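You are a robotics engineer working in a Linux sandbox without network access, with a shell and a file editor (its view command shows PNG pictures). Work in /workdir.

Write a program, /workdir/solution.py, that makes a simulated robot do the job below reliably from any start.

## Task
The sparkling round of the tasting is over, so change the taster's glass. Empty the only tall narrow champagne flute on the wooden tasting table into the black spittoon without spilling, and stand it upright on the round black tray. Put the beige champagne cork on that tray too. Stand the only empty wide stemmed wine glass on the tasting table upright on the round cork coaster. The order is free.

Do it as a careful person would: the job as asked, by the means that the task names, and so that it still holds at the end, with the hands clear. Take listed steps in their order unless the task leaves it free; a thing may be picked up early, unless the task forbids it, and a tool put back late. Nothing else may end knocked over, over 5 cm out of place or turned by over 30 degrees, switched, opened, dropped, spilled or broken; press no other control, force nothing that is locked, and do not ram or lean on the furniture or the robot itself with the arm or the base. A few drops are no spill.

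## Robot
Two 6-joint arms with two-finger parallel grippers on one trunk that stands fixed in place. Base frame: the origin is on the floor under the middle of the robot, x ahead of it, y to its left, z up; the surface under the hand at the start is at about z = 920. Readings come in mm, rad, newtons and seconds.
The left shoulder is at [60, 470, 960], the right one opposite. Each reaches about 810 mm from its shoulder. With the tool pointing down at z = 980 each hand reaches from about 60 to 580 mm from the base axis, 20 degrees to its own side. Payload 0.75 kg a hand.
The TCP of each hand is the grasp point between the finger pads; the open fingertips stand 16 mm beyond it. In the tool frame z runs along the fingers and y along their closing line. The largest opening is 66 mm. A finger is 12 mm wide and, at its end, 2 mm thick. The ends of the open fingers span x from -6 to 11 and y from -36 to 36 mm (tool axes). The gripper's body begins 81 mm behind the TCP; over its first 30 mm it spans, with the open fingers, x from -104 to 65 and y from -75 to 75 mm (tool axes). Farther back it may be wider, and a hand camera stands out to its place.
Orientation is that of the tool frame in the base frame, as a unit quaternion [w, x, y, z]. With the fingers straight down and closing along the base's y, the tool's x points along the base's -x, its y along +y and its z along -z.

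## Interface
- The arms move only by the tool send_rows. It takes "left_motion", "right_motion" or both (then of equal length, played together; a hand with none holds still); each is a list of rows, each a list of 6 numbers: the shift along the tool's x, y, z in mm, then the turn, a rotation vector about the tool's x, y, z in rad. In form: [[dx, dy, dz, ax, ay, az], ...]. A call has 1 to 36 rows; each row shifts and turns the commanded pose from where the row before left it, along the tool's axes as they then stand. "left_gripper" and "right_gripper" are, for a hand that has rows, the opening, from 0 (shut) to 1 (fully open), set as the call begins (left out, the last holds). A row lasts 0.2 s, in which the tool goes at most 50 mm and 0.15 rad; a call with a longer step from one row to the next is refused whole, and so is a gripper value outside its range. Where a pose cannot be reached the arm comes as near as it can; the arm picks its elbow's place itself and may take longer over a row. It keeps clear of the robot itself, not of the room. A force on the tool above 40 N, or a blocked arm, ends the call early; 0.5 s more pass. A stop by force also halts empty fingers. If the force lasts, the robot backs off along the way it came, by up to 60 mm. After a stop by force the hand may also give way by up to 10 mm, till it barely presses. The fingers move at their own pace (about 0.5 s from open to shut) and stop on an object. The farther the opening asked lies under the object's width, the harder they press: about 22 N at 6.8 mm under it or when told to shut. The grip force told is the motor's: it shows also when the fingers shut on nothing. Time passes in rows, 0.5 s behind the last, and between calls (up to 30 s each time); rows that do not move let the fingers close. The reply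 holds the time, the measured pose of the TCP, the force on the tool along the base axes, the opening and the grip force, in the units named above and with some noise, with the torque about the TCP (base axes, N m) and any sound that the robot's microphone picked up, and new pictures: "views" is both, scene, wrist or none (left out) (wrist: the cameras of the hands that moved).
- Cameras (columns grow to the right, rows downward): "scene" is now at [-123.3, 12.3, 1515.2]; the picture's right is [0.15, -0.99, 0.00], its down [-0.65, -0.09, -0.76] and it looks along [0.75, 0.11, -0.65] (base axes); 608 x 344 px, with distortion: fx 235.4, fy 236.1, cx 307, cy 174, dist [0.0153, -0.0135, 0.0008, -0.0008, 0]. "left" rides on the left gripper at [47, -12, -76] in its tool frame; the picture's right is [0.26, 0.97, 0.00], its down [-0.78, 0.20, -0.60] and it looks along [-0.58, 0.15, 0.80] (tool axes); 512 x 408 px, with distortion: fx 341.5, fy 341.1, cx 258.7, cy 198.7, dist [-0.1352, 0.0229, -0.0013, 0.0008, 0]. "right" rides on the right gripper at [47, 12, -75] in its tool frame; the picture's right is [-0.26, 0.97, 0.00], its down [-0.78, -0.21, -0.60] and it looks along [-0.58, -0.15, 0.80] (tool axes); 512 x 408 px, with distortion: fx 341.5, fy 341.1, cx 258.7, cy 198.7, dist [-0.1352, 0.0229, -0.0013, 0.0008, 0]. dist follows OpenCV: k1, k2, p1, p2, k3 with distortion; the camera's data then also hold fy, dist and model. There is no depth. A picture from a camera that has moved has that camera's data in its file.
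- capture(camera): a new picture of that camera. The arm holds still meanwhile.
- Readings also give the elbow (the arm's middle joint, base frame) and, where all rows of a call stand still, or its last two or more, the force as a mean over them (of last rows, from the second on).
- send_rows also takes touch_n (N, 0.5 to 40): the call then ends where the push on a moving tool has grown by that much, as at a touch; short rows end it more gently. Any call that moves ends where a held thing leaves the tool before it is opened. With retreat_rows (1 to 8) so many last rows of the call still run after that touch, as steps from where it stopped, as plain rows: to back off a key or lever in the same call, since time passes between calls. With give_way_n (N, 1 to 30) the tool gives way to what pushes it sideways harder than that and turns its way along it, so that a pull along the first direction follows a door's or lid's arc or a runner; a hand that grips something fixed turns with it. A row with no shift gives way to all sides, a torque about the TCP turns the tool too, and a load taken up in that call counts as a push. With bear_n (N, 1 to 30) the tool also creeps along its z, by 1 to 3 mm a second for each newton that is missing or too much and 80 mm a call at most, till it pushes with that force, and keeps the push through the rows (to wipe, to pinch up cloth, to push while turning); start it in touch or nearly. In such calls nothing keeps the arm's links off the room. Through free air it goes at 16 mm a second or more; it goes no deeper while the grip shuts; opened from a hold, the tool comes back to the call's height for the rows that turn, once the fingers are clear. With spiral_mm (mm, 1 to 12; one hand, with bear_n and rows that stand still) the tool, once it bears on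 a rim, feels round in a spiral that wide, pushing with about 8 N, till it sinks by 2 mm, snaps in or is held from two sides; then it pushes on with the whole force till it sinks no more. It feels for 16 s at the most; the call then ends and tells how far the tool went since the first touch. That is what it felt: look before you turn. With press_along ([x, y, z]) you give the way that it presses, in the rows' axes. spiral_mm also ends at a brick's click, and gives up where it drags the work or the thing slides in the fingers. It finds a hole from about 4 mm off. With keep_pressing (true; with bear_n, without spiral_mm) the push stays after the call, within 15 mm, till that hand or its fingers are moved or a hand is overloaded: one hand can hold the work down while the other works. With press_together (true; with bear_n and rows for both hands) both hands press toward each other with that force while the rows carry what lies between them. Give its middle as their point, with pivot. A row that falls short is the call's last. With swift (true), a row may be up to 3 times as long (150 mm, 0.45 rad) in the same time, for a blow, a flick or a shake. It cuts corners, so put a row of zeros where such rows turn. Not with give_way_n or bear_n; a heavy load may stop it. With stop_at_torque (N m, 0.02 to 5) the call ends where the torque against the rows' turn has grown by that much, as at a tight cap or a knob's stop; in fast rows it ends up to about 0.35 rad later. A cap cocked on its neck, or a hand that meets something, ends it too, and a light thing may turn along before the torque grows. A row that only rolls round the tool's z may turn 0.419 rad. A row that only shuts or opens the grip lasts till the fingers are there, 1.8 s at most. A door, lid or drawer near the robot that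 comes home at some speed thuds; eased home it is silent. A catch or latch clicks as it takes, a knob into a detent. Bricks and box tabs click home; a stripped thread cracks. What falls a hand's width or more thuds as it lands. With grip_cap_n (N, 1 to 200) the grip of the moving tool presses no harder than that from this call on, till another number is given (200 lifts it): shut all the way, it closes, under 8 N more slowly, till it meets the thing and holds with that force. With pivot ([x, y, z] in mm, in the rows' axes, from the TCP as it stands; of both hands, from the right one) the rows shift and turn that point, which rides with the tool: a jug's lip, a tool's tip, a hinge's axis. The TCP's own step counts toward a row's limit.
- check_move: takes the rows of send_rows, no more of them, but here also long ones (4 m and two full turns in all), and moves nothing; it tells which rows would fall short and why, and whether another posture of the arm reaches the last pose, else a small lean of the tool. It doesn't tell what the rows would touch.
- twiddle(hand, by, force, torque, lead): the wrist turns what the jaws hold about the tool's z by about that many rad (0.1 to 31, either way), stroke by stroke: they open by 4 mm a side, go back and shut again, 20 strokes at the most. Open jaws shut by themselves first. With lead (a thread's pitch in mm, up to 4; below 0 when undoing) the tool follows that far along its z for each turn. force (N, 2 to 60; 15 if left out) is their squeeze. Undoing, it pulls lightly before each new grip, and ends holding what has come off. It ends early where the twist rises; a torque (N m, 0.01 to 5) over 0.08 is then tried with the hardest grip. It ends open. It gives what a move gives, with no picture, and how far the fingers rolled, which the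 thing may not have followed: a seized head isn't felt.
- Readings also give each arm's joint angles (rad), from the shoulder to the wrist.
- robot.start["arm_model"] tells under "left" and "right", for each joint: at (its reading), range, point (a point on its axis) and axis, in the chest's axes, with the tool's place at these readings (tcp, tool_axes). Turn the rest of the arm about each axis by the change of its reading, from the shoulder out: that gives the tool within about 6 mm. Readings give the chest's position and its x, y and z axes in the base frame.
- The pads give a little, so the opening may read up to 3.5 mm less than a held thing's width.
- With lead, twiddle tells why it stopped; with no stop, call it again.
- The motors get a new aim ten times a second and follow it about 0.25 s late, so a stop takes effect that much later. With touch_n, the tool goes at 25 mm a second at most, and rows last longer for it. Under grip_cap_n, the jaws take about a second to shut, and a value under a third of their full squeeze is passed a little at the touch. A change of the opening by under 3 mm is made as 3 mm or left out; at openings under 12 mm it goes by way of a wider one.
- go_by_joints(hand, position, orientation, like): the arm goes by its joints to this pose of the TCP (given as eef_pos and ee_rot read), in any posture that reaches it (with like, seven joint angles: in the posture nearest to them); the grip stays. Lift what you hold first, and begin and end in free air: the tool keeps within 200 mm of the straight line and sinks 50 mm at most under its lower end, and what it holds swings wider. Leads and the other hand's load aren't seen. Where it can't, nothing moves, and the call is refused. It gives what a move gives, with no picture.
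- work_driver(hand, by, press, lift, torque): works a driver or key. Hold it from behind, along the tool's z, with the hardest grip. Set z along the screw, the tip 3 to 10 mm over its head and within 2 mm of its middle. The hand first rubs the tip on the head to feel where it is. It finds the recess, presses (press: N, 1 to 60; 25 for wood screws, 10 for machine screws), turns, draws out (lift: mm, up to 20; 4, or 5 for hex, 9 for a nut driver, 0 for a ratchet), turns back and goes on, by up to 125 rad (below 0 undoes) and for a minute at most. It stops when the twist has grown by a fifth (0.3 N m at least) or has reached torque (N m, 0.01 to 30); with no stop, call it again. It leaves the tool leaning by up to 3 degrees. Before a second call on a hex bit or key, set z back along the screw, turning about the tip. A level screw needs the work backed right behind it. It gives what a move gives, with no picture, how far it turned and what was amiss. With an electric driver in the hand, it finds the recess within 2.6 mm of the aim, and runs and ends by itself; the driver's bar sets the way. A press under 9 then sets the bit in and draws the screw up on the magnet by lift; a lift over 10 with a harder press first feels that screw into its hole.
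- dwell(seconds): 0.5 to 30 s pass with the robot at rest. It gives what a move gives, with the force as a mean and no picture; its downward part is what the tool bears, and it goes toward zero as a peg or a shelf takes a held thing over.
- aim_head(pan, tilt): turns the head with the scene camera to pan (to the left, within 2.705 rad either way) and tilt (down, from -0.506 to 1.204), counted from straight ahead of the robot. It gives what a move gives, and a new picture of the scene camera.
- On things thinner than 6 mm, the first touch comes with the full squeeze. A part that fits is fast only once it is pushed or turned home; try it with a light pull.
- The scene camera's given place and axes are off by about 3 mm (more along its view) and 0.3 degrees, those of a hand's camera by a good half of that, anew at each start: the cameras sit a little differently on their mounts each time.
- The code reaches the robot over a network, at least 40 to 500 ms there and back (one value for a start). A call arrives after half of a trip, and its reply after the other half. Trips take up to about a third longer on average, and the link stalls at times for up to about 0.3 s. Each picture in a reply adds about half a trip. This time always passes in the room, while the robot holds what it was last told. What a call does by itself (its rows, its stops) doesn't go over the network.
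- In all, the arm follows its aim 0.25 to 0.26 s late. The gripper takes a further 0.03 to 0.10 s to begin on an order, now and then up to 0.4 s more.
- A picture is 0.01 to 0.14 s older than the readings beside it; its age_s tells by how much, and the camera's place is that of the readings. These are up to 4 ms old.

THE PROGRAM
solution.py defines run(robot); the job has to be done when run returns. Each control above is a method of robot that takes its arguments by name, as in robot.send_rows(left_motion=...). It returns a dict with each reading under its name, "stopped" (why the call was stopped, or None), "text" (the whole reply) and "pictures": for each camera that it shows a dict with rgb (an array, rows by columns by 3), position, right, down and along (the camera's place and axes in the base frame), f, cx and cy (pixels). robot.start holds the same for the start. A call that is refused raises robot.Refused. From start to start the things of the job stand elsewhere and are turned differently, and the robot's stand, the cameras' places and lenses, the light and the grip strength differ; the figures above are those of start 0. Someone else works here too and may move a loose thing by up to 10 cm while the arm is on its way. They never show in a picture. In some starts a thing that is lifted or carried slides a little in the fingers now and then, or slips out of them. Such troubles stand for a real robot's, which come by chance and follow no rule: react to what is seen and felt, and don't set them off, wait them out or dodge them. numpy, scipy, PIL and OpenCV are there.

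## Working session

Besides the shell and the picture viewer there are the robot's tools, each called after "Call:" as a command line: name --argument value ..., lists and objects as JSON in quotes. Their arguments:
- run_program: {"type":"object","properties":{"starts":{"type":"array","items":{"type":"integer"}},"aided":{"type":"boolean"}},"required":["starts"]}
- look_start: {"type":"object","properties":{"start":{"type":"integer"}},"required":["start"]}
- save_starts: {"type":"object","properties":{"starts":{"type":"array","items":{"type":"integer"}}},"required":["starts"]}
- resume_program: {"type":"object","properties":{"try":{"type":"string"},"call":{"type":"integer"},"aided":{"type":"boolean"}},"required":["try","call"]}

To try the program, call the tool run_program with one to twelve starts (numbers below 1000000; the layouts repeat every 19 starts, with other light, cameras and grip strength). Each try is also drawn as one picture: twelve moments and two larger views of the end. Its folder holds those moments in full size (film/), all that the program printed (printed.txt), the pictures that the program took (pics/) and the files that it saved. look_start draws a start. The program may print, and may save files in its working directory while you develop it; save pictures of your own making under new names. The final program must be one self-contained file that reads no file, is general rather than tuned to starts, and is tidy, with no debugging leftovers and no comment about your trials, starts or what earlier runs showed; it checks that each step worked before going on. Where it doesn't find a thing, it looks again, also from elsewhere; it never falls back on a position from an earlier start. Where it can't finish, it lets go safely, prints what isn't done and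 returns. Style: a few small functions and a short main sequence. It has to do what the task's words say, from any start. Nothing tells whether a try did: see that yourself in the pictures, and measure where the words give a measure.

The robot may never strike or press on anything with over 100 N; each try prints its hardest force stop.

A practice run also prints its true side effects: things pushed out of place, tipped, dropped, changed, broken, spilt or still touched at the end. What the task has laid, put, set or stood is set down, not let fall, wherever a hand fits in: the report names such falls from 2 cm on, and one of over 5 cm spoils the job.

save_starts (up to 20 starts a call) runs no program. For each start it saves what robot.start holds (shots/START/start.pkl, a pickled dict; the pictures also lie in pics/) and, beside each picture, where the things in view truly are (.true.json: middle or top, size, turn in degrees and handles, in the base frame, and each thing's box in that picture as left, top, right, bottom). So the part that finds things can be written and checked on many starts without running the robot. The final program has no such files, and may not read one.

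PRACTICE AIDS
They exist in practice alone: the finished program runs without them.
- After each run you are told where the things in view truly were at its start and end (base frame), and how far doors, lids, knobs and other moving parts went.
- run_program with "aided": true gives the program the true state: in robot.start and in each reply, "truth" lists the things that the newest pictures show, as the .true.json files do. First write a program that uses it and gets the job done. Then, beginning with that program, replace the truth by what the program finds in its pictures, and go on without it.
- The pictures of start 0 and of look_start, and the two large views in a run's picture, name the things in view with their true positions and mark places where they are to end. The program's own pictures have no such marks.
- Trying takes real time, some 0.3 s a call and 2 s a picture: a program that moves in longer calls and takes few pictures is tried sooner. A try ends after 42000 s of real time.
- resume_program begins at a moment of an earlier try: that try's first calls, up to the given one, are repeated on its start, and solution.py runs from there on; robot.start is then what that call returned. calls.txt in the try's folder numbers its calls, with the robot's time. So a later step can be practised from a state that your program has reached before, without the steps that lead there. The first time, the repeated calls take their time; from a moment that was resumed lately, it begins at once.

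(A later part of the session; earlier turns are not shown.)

View /workdir/v/a.png

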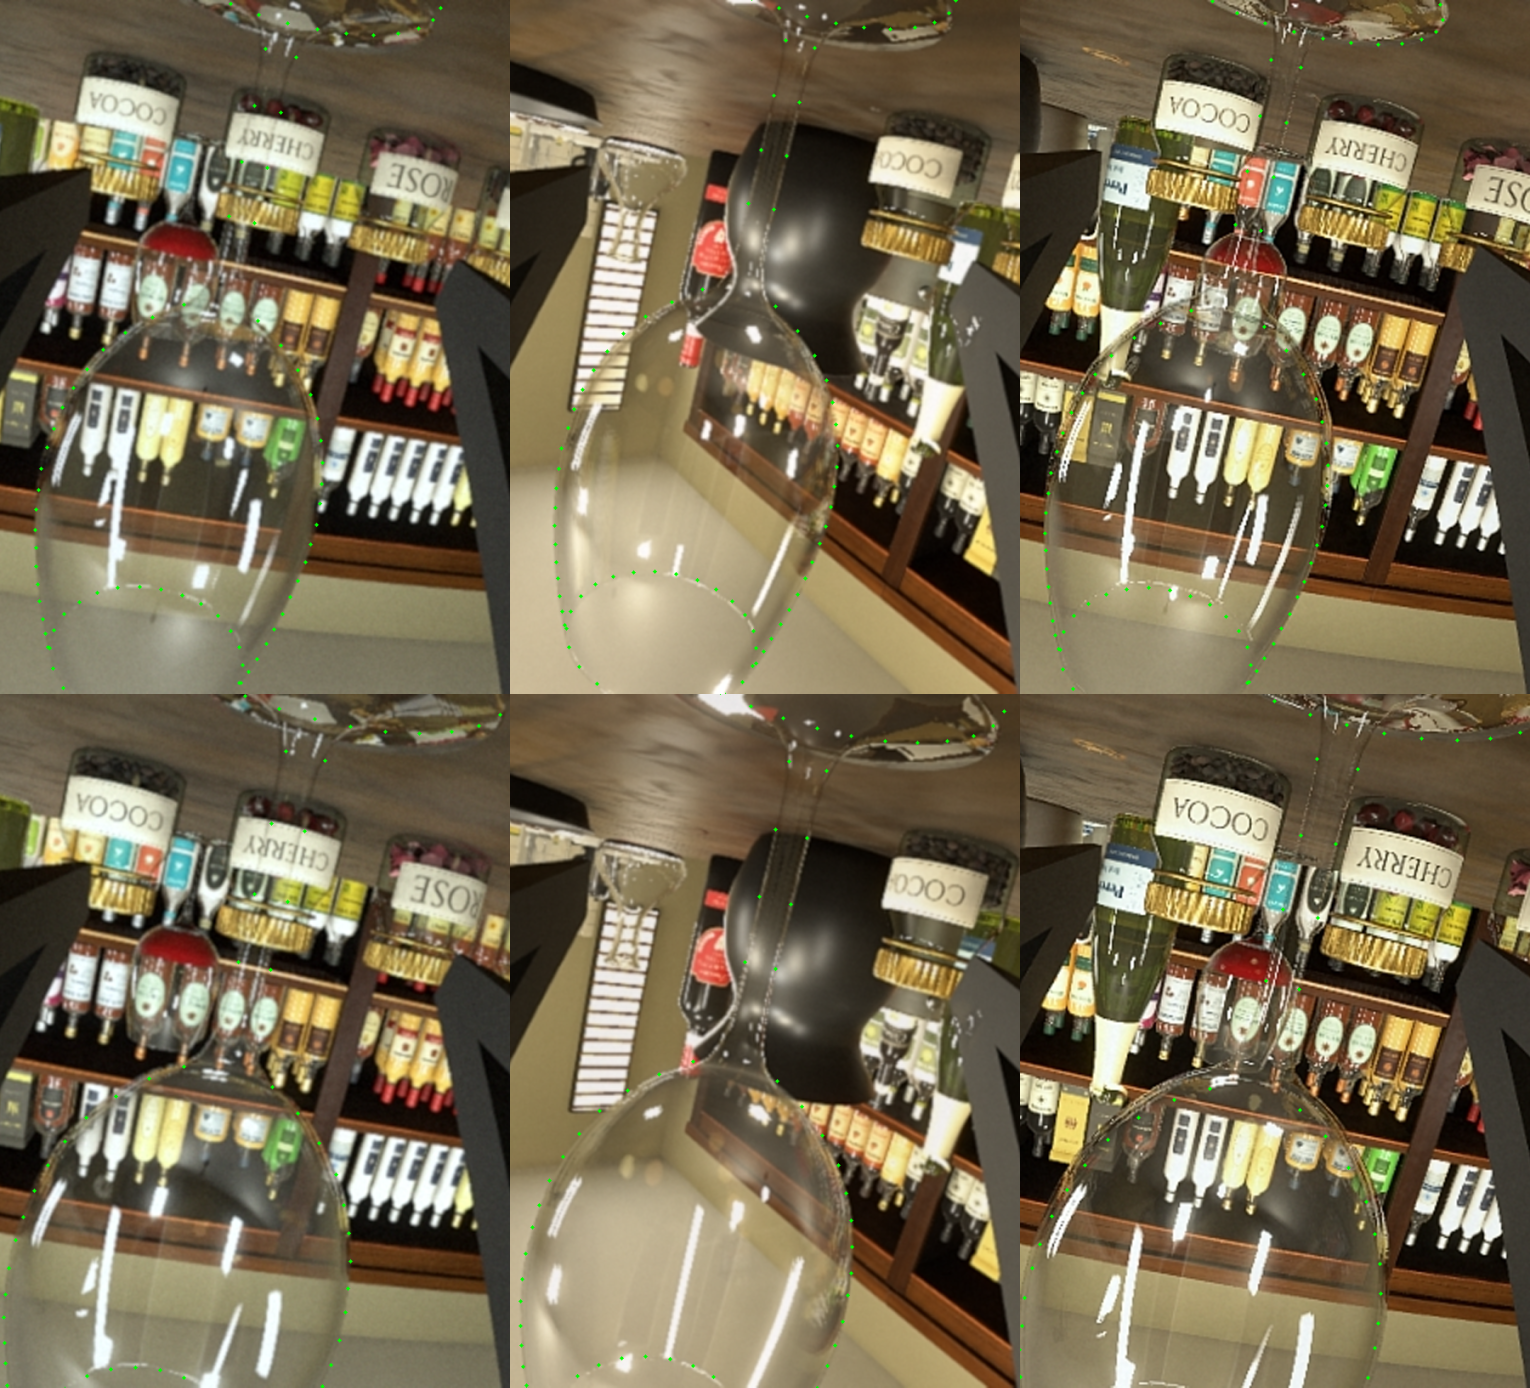

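```bash
cd /workdir; cat src/a_head.py src/b_arm.py src/c_plan.py; cat dev/build.sh
```

```text
"""Changes the taster's glass: empties the flute into the spittoon, puts flute and cork on the
tray, and stands the empty wine glass on the coaster. Units are mm and rad, in the base frame."""
from collections import Counter, namedtuple
from contextlib import suppress
from dataclasses import dataclass
from functools import cached_property
from itertools import islice, product

import cv2
import numpy as np
from scipy.spatial.transform import Rotation

X, Y, Z = 0, 1, 2
TABLE = 920.0
rad = np.radians

# Outlines of the things, all of them round: (height above the foot, radius).
SHAPE = {name: np.array(points, float) for name, points in {
    "glass": [(0, 37.5), (2, 37.5), (5, 14), (12, 5), (25, 3.6), (75, 3.6), (86, 5.5), (92, 10.5), (98, 19.7),
              (104, 26), (110, 31.2), (120, 36.3), (130, 39.7), (145, 42.2), (160, 42.1), (175, 40.5),
              (190, 38), (212, 33)],
    "flute": [(0, 34), (2, 34), (5, 13), (12, 5), (25, 3.3), (70, 3.5), (76, 4.5), (82, 7.5), (88, 12),
              (100, 18.3), (110, 21.7), (120, 24), (132, 26), (148, 27), (170, 27.3), (190, 26.4), (217, 24.3)],
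    "cork": [(0, 13.5), (28, 11.5), (30, 16), (43, 16), (48, 11)],
    "spittoon": [(0, 54), (20, 63), (55, 69), (90, 62), (122, 47), (145, 53), (167, 68)],
    "tray": [(0, 135), (24, 145)],
    "coaster": [(0, 50), (6, 50)],
    "jar": [(0, 27), (48, 27), (54, 23), (67, 23)],
}.items()}
SHAPE["full flute"], SHAPE["fallen cork"] = SHAPE["flute"], SHAPE["cork"]
FLOOR = {"tray": 4.0, "coaster": 6.0}

# How each thing is taken (grip height, tool pitches, sign of the wrist's bend) and where it goes.
Job = namedtuple("Job", "height pitches branches target")
JOBS = {"full flute": Job(128, (2, 10, 20), (1, -1), "tray"),
        "flute": Job(128, (2, 10, 20), (1, -1), "tray"),
        "glass": Job(42, (23,), (1, -1), "coaster"),
        "cork": Job(36, (50, 65, 80), (1,), "tray"),
        "fallen cork": Job(21, (85, 70), (1,), "tray")}


class Trouble(Exception):
    """A step did not work."""


# ---------------------------------------------------------------- poses (stacks of 4 x 4 matrices)

def turn(axis, angle):
    pose = np.zeros(np.shape(angle) + (4, 4)) + np.eye(4)
    i, j = (axis + 1) % 3, (axis + 2) % 3
    pose[..., i, i] = pose[..., j, j] = np.cos(angle)
    pose[..., j, i], pose[..., i, j] = np.sin(angle), -np.sin(angle)
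    return pose


def shift(x=0.0, y=0.0, z=0.0):
    vector = np.stack(np.broadcast_arrays(x, y, z), -1)
    pose = np.zeros(vector.shape[:-1] + (4, 4)) + np.eye(4)
    pose[..., :3, 3] = vector
    return pose


def gripped(ahead, aside, height, pitch, roll):
    """A thing's pose in the frame of a tool that grips it at a height while pointing down by pitch."""
    return turn(Y, -pitch - np.pi / 2) @ turn(X, roll) @ shift(ahead, aside, -height)


def place_points(poses, points):
    return points @ np.swapaxes(poses[..., :3, :3], -1, -2) + poses[..., None, :3, 3]


def apart(a, b):
    return np.linalg.norm((a - b)[..., :2], axis=-1)


def step_between(a, b):
    """Shift and rotation vector that lead from pose a to pose b, in the axes of a."""
    step = np.linalg.inv(a) @ b
    return step[..., :3, 3], Rotation.from_matrix(step[..., :3, :3]).as_rotvec()


def line(*stops):
    """Closely spaced poses on straight lines through the given ones."""
    poses = [stops[0][None]]
    for a, b in zip(stops, stops[1:]):
        move, spin = step_between(a, b)
        share = np.linspace(0, 1, 2 + int(max(np.linalg.norm(move) / 20, np.linalg.norm(spin) / 0.1)))[1:]
        steps = shift(*np.outer(move, share))
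        steps[:, :3, :3] = Rotation.from_rotvec(np.outer(share, spin)).as_matrix()
        poses.append(a @ steps)
    return np.concatenate(poses)


# ---------------------------------------------------------------- the arms

UPPER_ARM, FOREARM, HAND = 305.9, 300.0, 200.0
JOINTS = [0, 1, 3, 4, 5, 6]
JOINT_SIGN = np.array([-1, 1, 1, -1, 1, -1])
JOINT_ZERO = np.array([0, 0.196 - np.pi / 2, -0.196, 0, 0, 0])
FRICTION = np.array([2, 15, 6, 1.5, 2.5, 2]) * 1e-3
PARKED = {1: rad([0, -106, 77, 0, 75, 0]), -1: rad([0, -106, 77, 0, -25, 0])}


class Arm:
    """One arm. Its poses and joint angles are true ones: the readings plus calibrated offsets."""

    def __init__(self, robot, name):
        self.robot, self.name = robot, name
        self.side = 1 if name == "left" else -1
        self.shoulder = np.array([60.0, 470.0 * self.side, 960.0])
        self.mirror = np.array([self.side, 1, 1, self.side, 1, self.side])
        self.limits = np.array(robot.start["arm_model"][name]["range"])[JOINTS].T + JOINT_ZERO
        self.offset, self.sag, self.trend = np.zeros((3, 6))
        self.read(robot.start)
        self.aim = self.fk(self.reading)

    def read(self, reply):
        self.reading = np.array(reply[self.name + "_joint angles"])[JOINTS] * JOINT_SIGN * self.mirror + JOINT_ZERO
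        self.width = reply[self.name + "_width"]

    @property
    def joints(self):
        return self.reading + self.offset

    @property
    def pose(self):
        return self.fk(self.joints)

    @property
    def branch(self):
        return 1 if self.reading[4] > 0 else -1

    @property
    def holds(self):
        return 2 < self.width < 62

    def links(self, q):
        """Frames of the upper arm, the forearm and the tool."""
        q = np.moveaxis(q, -1, 0)
        upper = shift(*self.shoulder) @ turn(Z, q[0]) @ turn(Y, q[1])
        fore = upper @ shift(UPPER_ARM) @ turn(Y, q[2])
        wrist = fore @ shift(FOREARM) @ turn(X, q[3]) @ turn(Y, q[4]) @ turn(X, q[5])
        return upper, fore, wrist @ shift(HAND) @ turn(Y, np.pi / 2)

    def fk(self, q):
        return self.links(q)[2]

    def wrist(self, poses):
        return poses[..., :3, 3] - HAND * poses[..., :3, 2] - self.shoulder

    def ik(self, poses, branch):
        """Joint angles for the poses; the elbow comes out straight where they are too far away."""
        x, y, z = np.moveaxis(self.wrist(poses), -1, 0)
        cosine = (x * x + y * y + z * z - UPPER_ARM ** 2 - FOREARM ** 2) / (2 * UPPER_ARM * FOREARM)
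        waist, elbow = np.arctan2(y, x), np.arccos(cosine.clip(-1, 1))
        shoulder = -np.arctan2(z, np.hypot(x, y)) - np.arctan2(FOREARM * np.sin(elbow),
                                                               UPPER_ARM + FOREARM * np.cos(elbow))
        rest = turn(Y, -shoulder - elbow) @ turn(Z, -waist) @ poses @ turn(Y, -np.pi / 2)
        return np.stack([waist, shoulder, elbow,
                         np.arctan2(branch * rest[..., 1, 0], -branch * rest[..., 2, 0]),
                         branch * np.arccos(rest[..., 0, 0].clip(-1, 1)),
                         np.arctan2(branch * rest[..., 0, 1], branch * rest[..., 0, 2])], -1)

    def within_reach(self, poses):
        """The poses, drawn level toward the shoulder where they are too far from it."""
        wrist = self.wrist(poses)
        allowed = np.sqrt((590.0 ** 2 - wrist[..., 2] ** 2).clip(1))
        pull = np.minimum(allowed / np.hypot(wrist[..., 0], wrist[..., 1]) - 1, 0)
        return shift(pull * wrist[..., 0], pull * wrist[..., 1]) @ poses

    def halt(self, reason):
        self.aim, self.sag, self.trend = self.fk(self.reading), np.zeros(6), np.zeros(6)
        raise Trouble(f"the {self.name} arm stopped: {reason}")

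    def note(self, reply):
        self.read(reply)
        if reply["stopped"]:
            self.halt(reply["stopped"])
        return reply

    def send(self, rows, **options):
        return self.note(self.robot.send_rows(**{self.name + "_motion": rows}, **options))

    def drive(self, path, pace):
        """Goes along a path of joint angles, gently at both ends, leading each joint by its friction."""
        travel = np.linalg.norm(np.diff(self.fk(path)[:, :3, 3], axis=0), axis=1)
        ticks = np.cumsum(np.r_[0, np.maximum(travel / 30, np.abs(np.diff(path, axis=0)).max(1) / 0.09)])
        count = np.arange(1, int(ticks[-1] / pace) + 4)
        progress = np.cumsum(np.minimum(np.minimum(count, count[::-1]), 3))
        timed = np.column_stack([np.interp(ticks[-1] * progress / progress[-1], ticks, q) for q in path.T])
        rows = []
        for before, q in zip(np.vstack([path[0], timed]), timed):
            self.trend = np.clip(self.trend + (q - before) / 0.002, -1, 1)
            aim = self.fk(q - self.offset + self.sag + FRICTION * self.trend)
            move, spin = step_between(self.aim, aim)
            parts = 1 + int(max(np.linalg.norm(move) / 49, np.linalg.norm(spin) / 0.147))
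            rows += [[*Rotation.from_rotvec(-spin * i / parts).apply(move / parts), *spin / parts]
                     for i in range(parts)]
            self.aim = aim
        for first in range(0, len(rows), 36):
            self.send(np.array(rows[first:first + 36]).tolist())

    def follow(self, path, pace=1.0):
        """Drives from here along a path, and learns from the miss at its end how the joints sag."""
        self.drive(np.vstack([self.joints, path]), pace)
        if np.abs(path[-1] - self.joints).max() > 0.3:
            self.halt("it is not in the posture asked for")
        self.sag = np.clip(self.sag + path[-1] - self.joints, -0.08, 0.08)

    def retreat(self, poses, pace):
        """Goes back along a sequence of poses, from the nearest one to the first."""
        path = self.ik(poses, self.branch)
        self.follow(path[np.linalg.norm(path - self.joints, axis=1).argmin()::-1], pace)

    def swing(self, joints):
        self.follow(np.linspace(self.joints, joints, 30)[1:])

    def jump(self, joints):
        """Lets the robot itself go to a posture, which it can do through a straight wrist too."""
        aim, like = self.fk(joints), np.insert((joints - JOINT_ZERO) * JOINT_SIGN * self.mirror, 2, 0)
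        orientation = np.roll(Rotation.from_matrix(aim[:3, :3]).as_quat(), 1)
        self.note(self.robot.go_by_joints(hand=self.name, position=aim[:3, 3].tolist(),
                                          orientation=orientation.tolist(), like=like.tolist()))
        self.aim = aim

    def park(self, branch):
        """Goes to the resting posture high over the table, with the wrist bent to the given side."""
        if self.branch != branch:
            self.swing(PARKED[self.branch])
            with suppress(self.robot.Refused):
                self.jump(PARKED[branch])
        self.swing(PARKED[branch])

    def glide(self, goal, pace=1.0, tolerance=np.inf):
        """Goes straight to a pose and corrects until the tool is within tolerance of it."""
        for _ in range(4):
            self.follow(self.ik(line(self.pose, goal)[1:], self.branch), pace)
            move, spin = step_between(self.pose, goal)
            if max(np.linalg.norm(move), np.linalg.norm(spin) * 120) < tolerance:
                return

    def lower(self, goal, beyond):
        """Goes down step by step toward a pose, at most that far beyond it, until the hand is held up."""
        heights = [self.pose[2, 3] - goal[2, 3]]
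        path = self.ik(shift(z=np.arange(heights[0], -beyond, -4)) @ goal, self.branch)
        for step in zip(path, path[1:]):
            self.drive(np.array(step), 0.4)
            heights.append(self.pose[2, 3] - goal[2, 3])
            steps = 2 if heights[-1] < 8 else 6
            if len(heights) > steps + 1 and heights[-1 - steps] - heights[-1] < 1.7 * steps:
                break
        self.follow([self.joints])

    def grip(self, opening):
        self.send([[0.0] * 6] * 4, **{self.name + "_gripper": opening})


# ---------------------------------------------------------------- planning

STAND_OFF, OVERHEAD, LIFT = 85.0, TABLE + 310, 90.0
POUR_TILTS = rad(np.arange(0, 121, 5))
HAND_BOXES = [((-6, 11), (33, 38), (-15, 16)), ((-15, 22), (33, 50), (-50, -40)),
              ((-25, 45), (0, 75), (-111, -81)), ((45, 65), (0, 30), (-111, -81)),
              ((-104, -50), (0, 24), (-130, -96)), ((-36, 36), (0, 42), (-235, -140))]


@dataclass
class Way:
    """A way to handle a thing: the arm, the sign of the wrist's bend, the side to which the hand is
    turned out of the arm's plane (which keeps the wrist bent), and the thing's pose in the tool frame."""
    name: str
    arm: Arm
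    branch: int
    side: int
    grip: np.ndarray


def box_points(box):
    points = np.array(list(product(*(np.linspace(a, b, 2 + (b - a) // 36) for a, b in box))))
    return np.unique(np.vstack([points, points * [1, -1, 1]]), axis=0)


def ring_points(rings, count):
    angles = np.linspace(0, 2 * np.pi, count, endpoint=False)
    return np.array([(r * np.cos(a), r * np.sin(a), z) for z, r in rings for a in angles])


HAND_POINTS = np.vstack([box_points(box) for box in HAND_BOXES])
FOREARM_POINTS = ring_points([(along, 36) for along in range(90, 331, 40)], 4)[:, ::-1]


def cylinder(name, point):
    """The upright hollow cylinder (x, y, inner radius, outer radius, top) round a thing."""
    (x, y, z), shape = point, SHAPE[name]
    return x, y, shape[0, 1] - 3 if name == "tray" else -1, shape[:, 1].max(), z + shape[-1, 0]


def obstacles(world, without=()):
    """Cylinders round the things, and a wide one for the crowded back of the table behind them."""
    blocks = [(name, cylinder(name, point)) for name in world for point in np.reshape(world[name], (-1, 3))]
    back = max(x + outer for _, (x, _, _, outer, _) in blocks) + 40
    return [block for name, block in blocks if name not in without] + [(back + 9e3, 0, -1, 9e3, OVERHEAD)]


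def risk(margin):
    return np.where(margin > 2, np.exp(-margin.clip(0) / 10), np.inf)


def joint_cost(arm, paths):
    """For paths of joint angles: how near they come to limits, a straight elbow or a straight wrist."""
    margins = [150 * (np.minimum(paths - arm.limits[0], arm.limits[1] - paths).min(-1) - 0.1),
               120 * (np.abs(paths[..., 4]) - 0.12), 100 * (paths[..., 2] - 0.15), 100 * (2.7 - paths[..., 2]),
               200 * (0.8 - np.abs(np.diff(paths, axis=-2)).max(-1))]
    return sum(risk(margin.min(-1)) for margin in margins)


def crowding(arm, path, blocks, load=np.zeros((0, 3))):
    """How near the forearm, the hand and its load come to the obstacles along one path."""
    _, fore, hand = arm.links(path)
    points = np.hstack([place_points(fore, FOREARM_POINTS), place_points(hand, np.vstack([HAND_POINTS, load]))])
    x, y, z = points.reshape(-1, 3).T
    total = 0.0
    for cx, cy, inner, outer, top in blocks:
        near = (z < top + 60) & (np.abs(x - cx) < outer + 60) & (np.abs(y - cy) < outer + 60)
        if near.any():
            radius = np.hypot(x[near] - cx, y[near] - cy)
            aside = np.maximum(radius - outer, inner - radius).clip(0)
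            total += risk(np.hypot(aside, (z[near] - top).clip(0)).min())
    return total


def ranked(way, options, hazard):
    """The possible ones among equally long sequences of poses, as (cost, poses), cheapest first."""
    paths = way.arm.ik(options, way.branch)
    costs = joint_cost(way.arm, paths)
    best = np.inf
    for i in np.argsort(costs):
        costs[i] = costs[i] + hazard(paths[i]) if costs[i] < best + 0.3 else np.inf
        best = min(best, costs[i])
    return [(costs[i], options[i]) for i in np.argsort(costs) if costs[i] < np.inf]


def headings(way, point):
    reach = point[:2] - way.arm.shoulder[:2]
    return np.arctan2(reach[1], reach[0]) + way.side * rad(np.arange(0, 91, 6))


def approach(way, grasps):
    """For each grasp: down from overhead to a stand-off (the seventh pose), then along the fingers."""
    arm, inward = way.arm, grasps[:, None] @ shift(z=np.linspace(-STAND_OFF, 0, 4))
    rise = (OVERHEAD - inward[:, :1, 2, 3]) * np.linspace(1, 0, 7)[:-1]
    column = arm.ik(arm.within_reach(shift(z=rise) @ inward[:, :1]), way.branch)
    column[..., 4] = column[..., 4].clip(*arm.limits[:, 4] + [0.3, -0.3])
    return np.hstack([arm.fk(column), inward])


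def approach_hazard(arm, world, name):
    others, everything = obstacles(world, [name, "coaster"]), obstacles(world, ["coaster"])
    return lambda path: crowding(arm, path[:7], everything) + crowding(arm, path[7:], others)


def holding(point, heading, grip):
    """The tool's pose for which the thing in it stands upright at the point."""
    return shift(*point) @ turn(Z, heading) @ np.linalg.inv(grip)


def load_points(name, grip):
    shape = SHAPE[name]
    heights = np.linspace(0, shape[-1, 0], 9)
    return place_points(grip, ring_points(zip(heights, np.interp(heights, *shape.T)), 10))


def pick_options(way, world):
    point = world[way.name]
    options = approach(way, holding(point, headings(way, point), way.grip))
    return ranked(way, options, approach_hazard(way.arm, world, way.name))


def pour_options(way, world):
    """Sequences that tilt the flute sideways about its lip, the lip over the spittoon's mouth."""
    (length, lip), spittoon = SHAPE["flute"][-1], world["spittoon"]
    tilts = np.degrees(POUR_TILTS)
    short = np.interp(tilts, [0, 20, 40, 90, 120], [115, 60, 18, 12, 4])
    above = np.interp(tilts, [0, 20, 40, 50, 60, 75, 90, 120], [138, 130, 106, 84, 65, 42, 24, 22])
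    options = [shift(*spittoon) @ turn(Z, heading) @ shift(0, -lean * short, SHAPE["spittoon"][-1, 0] + above)
               @ turn(X, -lean * POUR_TILTS) @ shift(0, -lean * lip, -length) @ np.linalg.inv(way.grip)
               for lean in (1, -1) for heading in headings(way, spittoon)]
    others, load = obstacles(world, [way.name, "spittoon"]), load_points(way.name, way.grip)
    return ranked(way, np.array(options), lambda path: crowding(way.arm, path[::2], others, load)
                  + crowding(way.arm, path, [cylinder("spittoon", spittoon)]))


def target_spots(world, target):
    spots = ring_points([(0, 0)], 1)
    if target == "tray":
        spots = np.vstack([spots, ring_points([(0, 40)], 6), ring_points([(0, 75)], 12)])
    return spots + world[target] + [0, 0, FLOOR[target]]


def place_options(way, world, spots):
    """Approach sequences, to be run backward after setting the thing down on one of the spots."""
    others, load = obstacles(world, [way.name, "coaster"]), load_points(way.name, way.grip)
    found = []
    for spot in spots:
        leaving = approach_hazard(way.arm, {**world, way.name: spot}, way.name)
        found += ranked(way, approach(way, holding(spot, headings(way, spot), way.grip)),
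                        lambda path: leaving(path) + crowding(way.arm, path[-1:], others, load))[:3]
    return sorted(found, key=lambda option: option[0])


def carry_route(way, world, start, goal):
    """(cost, legs of joint angles) for taking the thing upright between two tool poses: up, across, down."""
    arm, others = way.arm, obstacles(world, [way.name])
    load = np.vstack([load_points(way.name, way.grip @ shift(z=-slide)) for slide in (0, 40)])
    sideways = np.cross(goal[:3, 3] - start[:3, 3], [0, 0, 1]) / max(np.linalg.norm((goal - start)[:2, 3]), 1)
    best = (np.inf, None)
    for height, bow in product((LIFT, 125, 170, 255), (0, 70, -70, 140, -140)):
        cost = height / 1500 + abs(bow) / 2000
        if cost > best[0]:
            continue
        up, over = (shift(z=max(TABLE + height - (pose @ way.grip)[2, 3], 0)) @ pose for pose in (start, goal))
        across = line(up, over)
        across = shift(*np.outer(bow * sideways, np.sin(np.linspace(0, np.pi, len(across))))) @ across
        legs = [arm.ik(arm.within_reach(leg), way.branch) for leg in (line(start, up), across, line(over, goal))]
        legs[-1][-1] = arm.ik(goal, way.branch)
        cost += joint_cost(arm, np.vstack(legs))
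        if cost < best[0]:
            best = min(best, (cost + crowding(arm, np.vstack(legs), others, load), legs), key=lambda route: route[0])
    return best


def best_carry(way, world, start, options, entry):
    """(cost, legs, poses) of the option that is best together with the route to its entry pose."""
    best = (np.inf, None, None)
    for cost, poses in options[:6]:
        if cost + 0.15 < best[0]:
            extra, legs = carry_route(way, world, start, entry(poses))
            best = min(best, (cost + extra, legs, poses), key=lambda choice: choice[0])
    return best


def plan_pour(way, world, start):
    return best_carry(way, world, start, pour_options(way, world), lambda poses: poses[0])


def plan_place(way, world, start):
    options = place_options(way, world, target_spots(world, JOBS[way.name].target))
    return best_carry(way, world, start, options, lambda poses: shift(z=LIFT) @ poses[-1])


def plan_return(way, world, start):
    options = place_options(way, world, [world[way.name]])
    return best_carry(way, world, start, options, lambda poses: shift(z=LIFT) @ poses[-1])


def plan_job(arms, world, name):
    """(cost, way, where the thing ends) of the best way to do one job."""
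    job, best = JOBS[name], (np.inf, None, None)
    if job.target not in world or (name == "full flute" and "spittoon" not in world):
        return best
    for arm, branch, side, pitch in product(arms, job.branches, (1, -1), job.pitches):
        way = Way(name, arm, branch, side, gripped(2, 0, job.height, rad(pitch), 0))
        cost, poses = (pick_options(way, world) + [(np.inf, None)])[0]
        start = shift(z=LIFT) @ poses[-1] if cost < np.inf else None
        for stage in [plan_pour] * (name == "full flute") + [plan_place]:
            if cost < best[0]:
                extra, _, poses = stage(way, world, start)
                cost, start = cost + extra, poses[0] if extra < np.inf else None
        if cost < best[0]:
            best = (cost, way, (poses[-1] @ way.grip)[:3, 3])
    return best


def plan_next(arms, world, names):
    """(cost, way) for the first job of the order in which the things stand least in each other's way."""
    best = (20.0 * len(names), None)
    for name in names:
        cost, way, spot = plan_job(arms, world, name)
        if cost < best[0]:
            cost += plan_next(arms, {**world, name: spot}, [other for other in names if other != name])[0]
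        if cost < best[0] - 0.05:
            best = (cost, way)
    return best


#!/bin/bash
cd /workdir; cat src/a_head.py src/b_arm.py src/c_plan.py src/d_view.py src/e_find.py src/f_jobs.py > solution.py
[ "$1" = tap ] && cat dev/tap.py >> solution.py
python3 -m pyflakes solution.py 2>/dev/null; python3 -c "import ast;ast.parse(open('/workdir/solution.py').read())"; wc -l solution.py
```

```bash
cd /workdir; cat src/f_jobs.py
```

```text
# ---------------------------------------------------------------- the steps of a job

def still_there(arms, way, world, name):
    """Looks with the head and the free hand whether a thing is at its place; if not, notes the new one."""
    free, hiding = arms[way.arm is arms[0]], bulk(way.arm)
    if way.arm.holds:
        hiding.append(place_points(way.arm.pose, load_points(way.name, way.grip)))
    views = views_from(free, [facing(free, world[name])], hiding) + [scene_view(free.robot, hiding + bulk(free))]
    places, scores = evidence_map(views, name, {})
    distance = apart(places, world[name])
    elsewhere = scores * (distance > 28) * (distance < 140)
    if elsewhere.max() < max(0.15, 0.06 + 1.1 * scores[distance < 16].max(initial=0)):
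        return True
    world[name] = locate(views, LOOKS[name], places[elsewhere.argmax()], (15, 15, 0))[1]
    return False


def withdraw(way, grasp):
    """Opens the hand, draws it back from a grasp and parks the arm."""
    way.arm.grip(1)
    way.arm.retreat(approach(way, grasp[None])[0], 0.6)
    way.arm.park(1)


def fetch(way, world):
    """Goes to the thing, corrects the grasp by two close looks on the way in, and grips."""
    arm, options, point, views = way.arm, pick_options(way, world), world.pop(way.name), []
    if not options:
        raise Trouble(f"there is no way to the {way.name}")
    poses = options[0][1]
    path, grasp = arm.ik(poses[:7], way.branch), poses[-1]
    arm.park(way.branch)
    try:
        arm.swing(path[0])
        arm.follow(path)
        for distance, enough in ((STAND_OFF, 0.05), (45, 0.13)):
            arm.glide(grasp @ shift(z=-distance), 0.5, 2)
            views.append(hand_view(arm))
            score, seen = locate(views, LOOKS[way.name], point, (24, 24, 6), 2)
            if score < enough:
                raise Trouble(f"the {way.name} is not where it was seen")
            grasp = shift(*seen - point) @ poses[-1]
        arm.glide(grasp, 0.5, 1.5)
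        arm.grip(0)
        if not arm.holds:
            raise Trouble(f"the fingers missed the {way.name}")
    except Trouble:
        withdraw(way, grasp)
        raise
    world[way.name] = seen


def check_hold(way):
    """Makes sure that the thing is in the hand. A flute is looked at; returns how far it has slid."""
    before, view = way.grip, hand_view(way.arm)
    if not way.arm.holds:
        raise Trouble(f"the {way.name} has slipped out of the fingers")
    if "flute" in way.name:
        scale = np.array([1, 0.5, 1, rad(1), rad(0.5)])
        centre = (0, 0, JOBS[way.name].height + 36, -np.degrees(np.arcsin(before[2, 2])), 0)
        score, fit = best_fit(lambda fits: evidence(view, HELD_FLUTE, way.arm.pose @ gripped(*(fits * scale).T)),
                              centre, (6, 6, 48, 18, 3), 3.0)
        if score > 0.12:
            way.grip = gripped(*fit * scale * (1, 0, 1, 1, 0))
    return np.linalg.norm(way.grip[:3, 3] - before[:3, 3])


def lift(way):
    way.arm.glide(shift(z=LIFT) @ way.arm.pose, 0.4)
    if check_hold(way) > 25:
        raise Trouble(f"the {way.name} has slipped in the fingers")


def carry(arms, way, world, stage, target=None):
    """Takes the thing to where a stage begins, anew if it slides or the target moves; returns the stage's poses."""
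    for _ in range(4):
        _, legs, poses = stage(way, world, way.arm.pose)
        if legs is None:
            break
        course = poses @ way.grip
        for leg in legs:
            if np.ptp(leg, axis=0).max() > 0.02:
                way.arm.follow(leg, 0.6)
        if check_hold(way) < 15 and (target is None or still_there(arms, way, world, target)):
            return course @ np.linalg.inv(way.grip)
    raise Trouble(f"there is no way to take the {way.name} on")


def pour(way, poses):
    """Tilts the flute over the spittoon, lets it drain, and rights it again."""
    arm = way.arm
    path = arm.ik(poses, way.branch)
    try:
        arm.glide(poses[0], 0.5, 3)
        arm.follow(path[:9], 0.6)
        arm.glide(poses[8], 0.5, 2)
        arm.follow(path[9:], 0.3)
        arm.robot.dwell(seconds=2)
    finally:
        arm.retreat(poses, 0.7)


def set_down(way, world, goal):
    """Lowers the thing until it stands, lets go and leaves."""
    way.arm.glide(shift(z=52) @ goal, 0.4, 2)
    way.arm.lower(goal, 20)
    world[way.name] = (goal @ way.grip)[:3, 3]
    withdraw(way, way.arm.pose)


def put_back(arms, way, world):
    """Ends a job that went wrong: sets down what is still held, if possible where it came from."""
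    goal = shift(z=TABLE - (way.arm.pose @ way.grip)[2, 3]) @ way.arm.pose
    with suppress(Trouble):
        goal = carry(arms, way, world, plan_return)[-1] if way.arm.holds else goal
    if way.arm.holds:
        set_down(way, world, goal)
    else:
        del world[way.name]
        withdraw(way, way.arm.pose)


def do_job(arms, way, world):
    fetch(way, world)
    try:
        lift(way)
        if way.name == "full flute":
            pour(way, carry(arms, way, world, plan_pour, "spittoon"))
            way.name, world["flute"] = "flute", world.pop("full flute")
        set_down(way, world, carry(arms, way, world, plan_place, JOBS[way.name].target)[-1])
    except Trouble:
        put_back(arms, way, world)
        raise


def attempt(arms, way, world):
    """Tries a job; a trouble is passed on only if the arm could not get clear of the table after it."""
    try:
        do_job(arms, way, world)
    except Trouble as trouble:
        print("Trouble:", trouble)
        if np.abs(way.arm.joints - PARKED[1]).max() > 0.3:
            raise


def unfinished(world):
    """The things that are seen, but not on their targets or still full."""
    room = {"tray": 115, "coaster": 13}
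    return [name for name, job in JOBS.items() if name in world and (
        name == "full flute" or job.target not in world or apart(world[name], world[job.target]) > room[job.target])]


def run(robot):
    arms, world, tries = [Arm(robot, name) for name in ("left", "right")], {}, Counter()
    try:
        for arm in arms:
            calibrate(arm, views_from(arm, FACING_ROOM))
        while True:
            world, views = survey(arms, world)
            _, way = plan_next(arms, world, [name for name in unfinished(world) if tries[name] < 4])
            if way is None:
                break
            tries[way.name] += 1
            world.update(seen_by(way.arm, views, world))
            attempt(arms, way, world)
    except (Trouble, robot.Refused) as trouble:
        print("Giving up:", trouble)
        for arm in arms:
            with suppress(Trouble):
                arm.grip(1)
    print("Not done:", unfinished(world) or "nothing", "- not found:", unseen(world) or "nothing")
```

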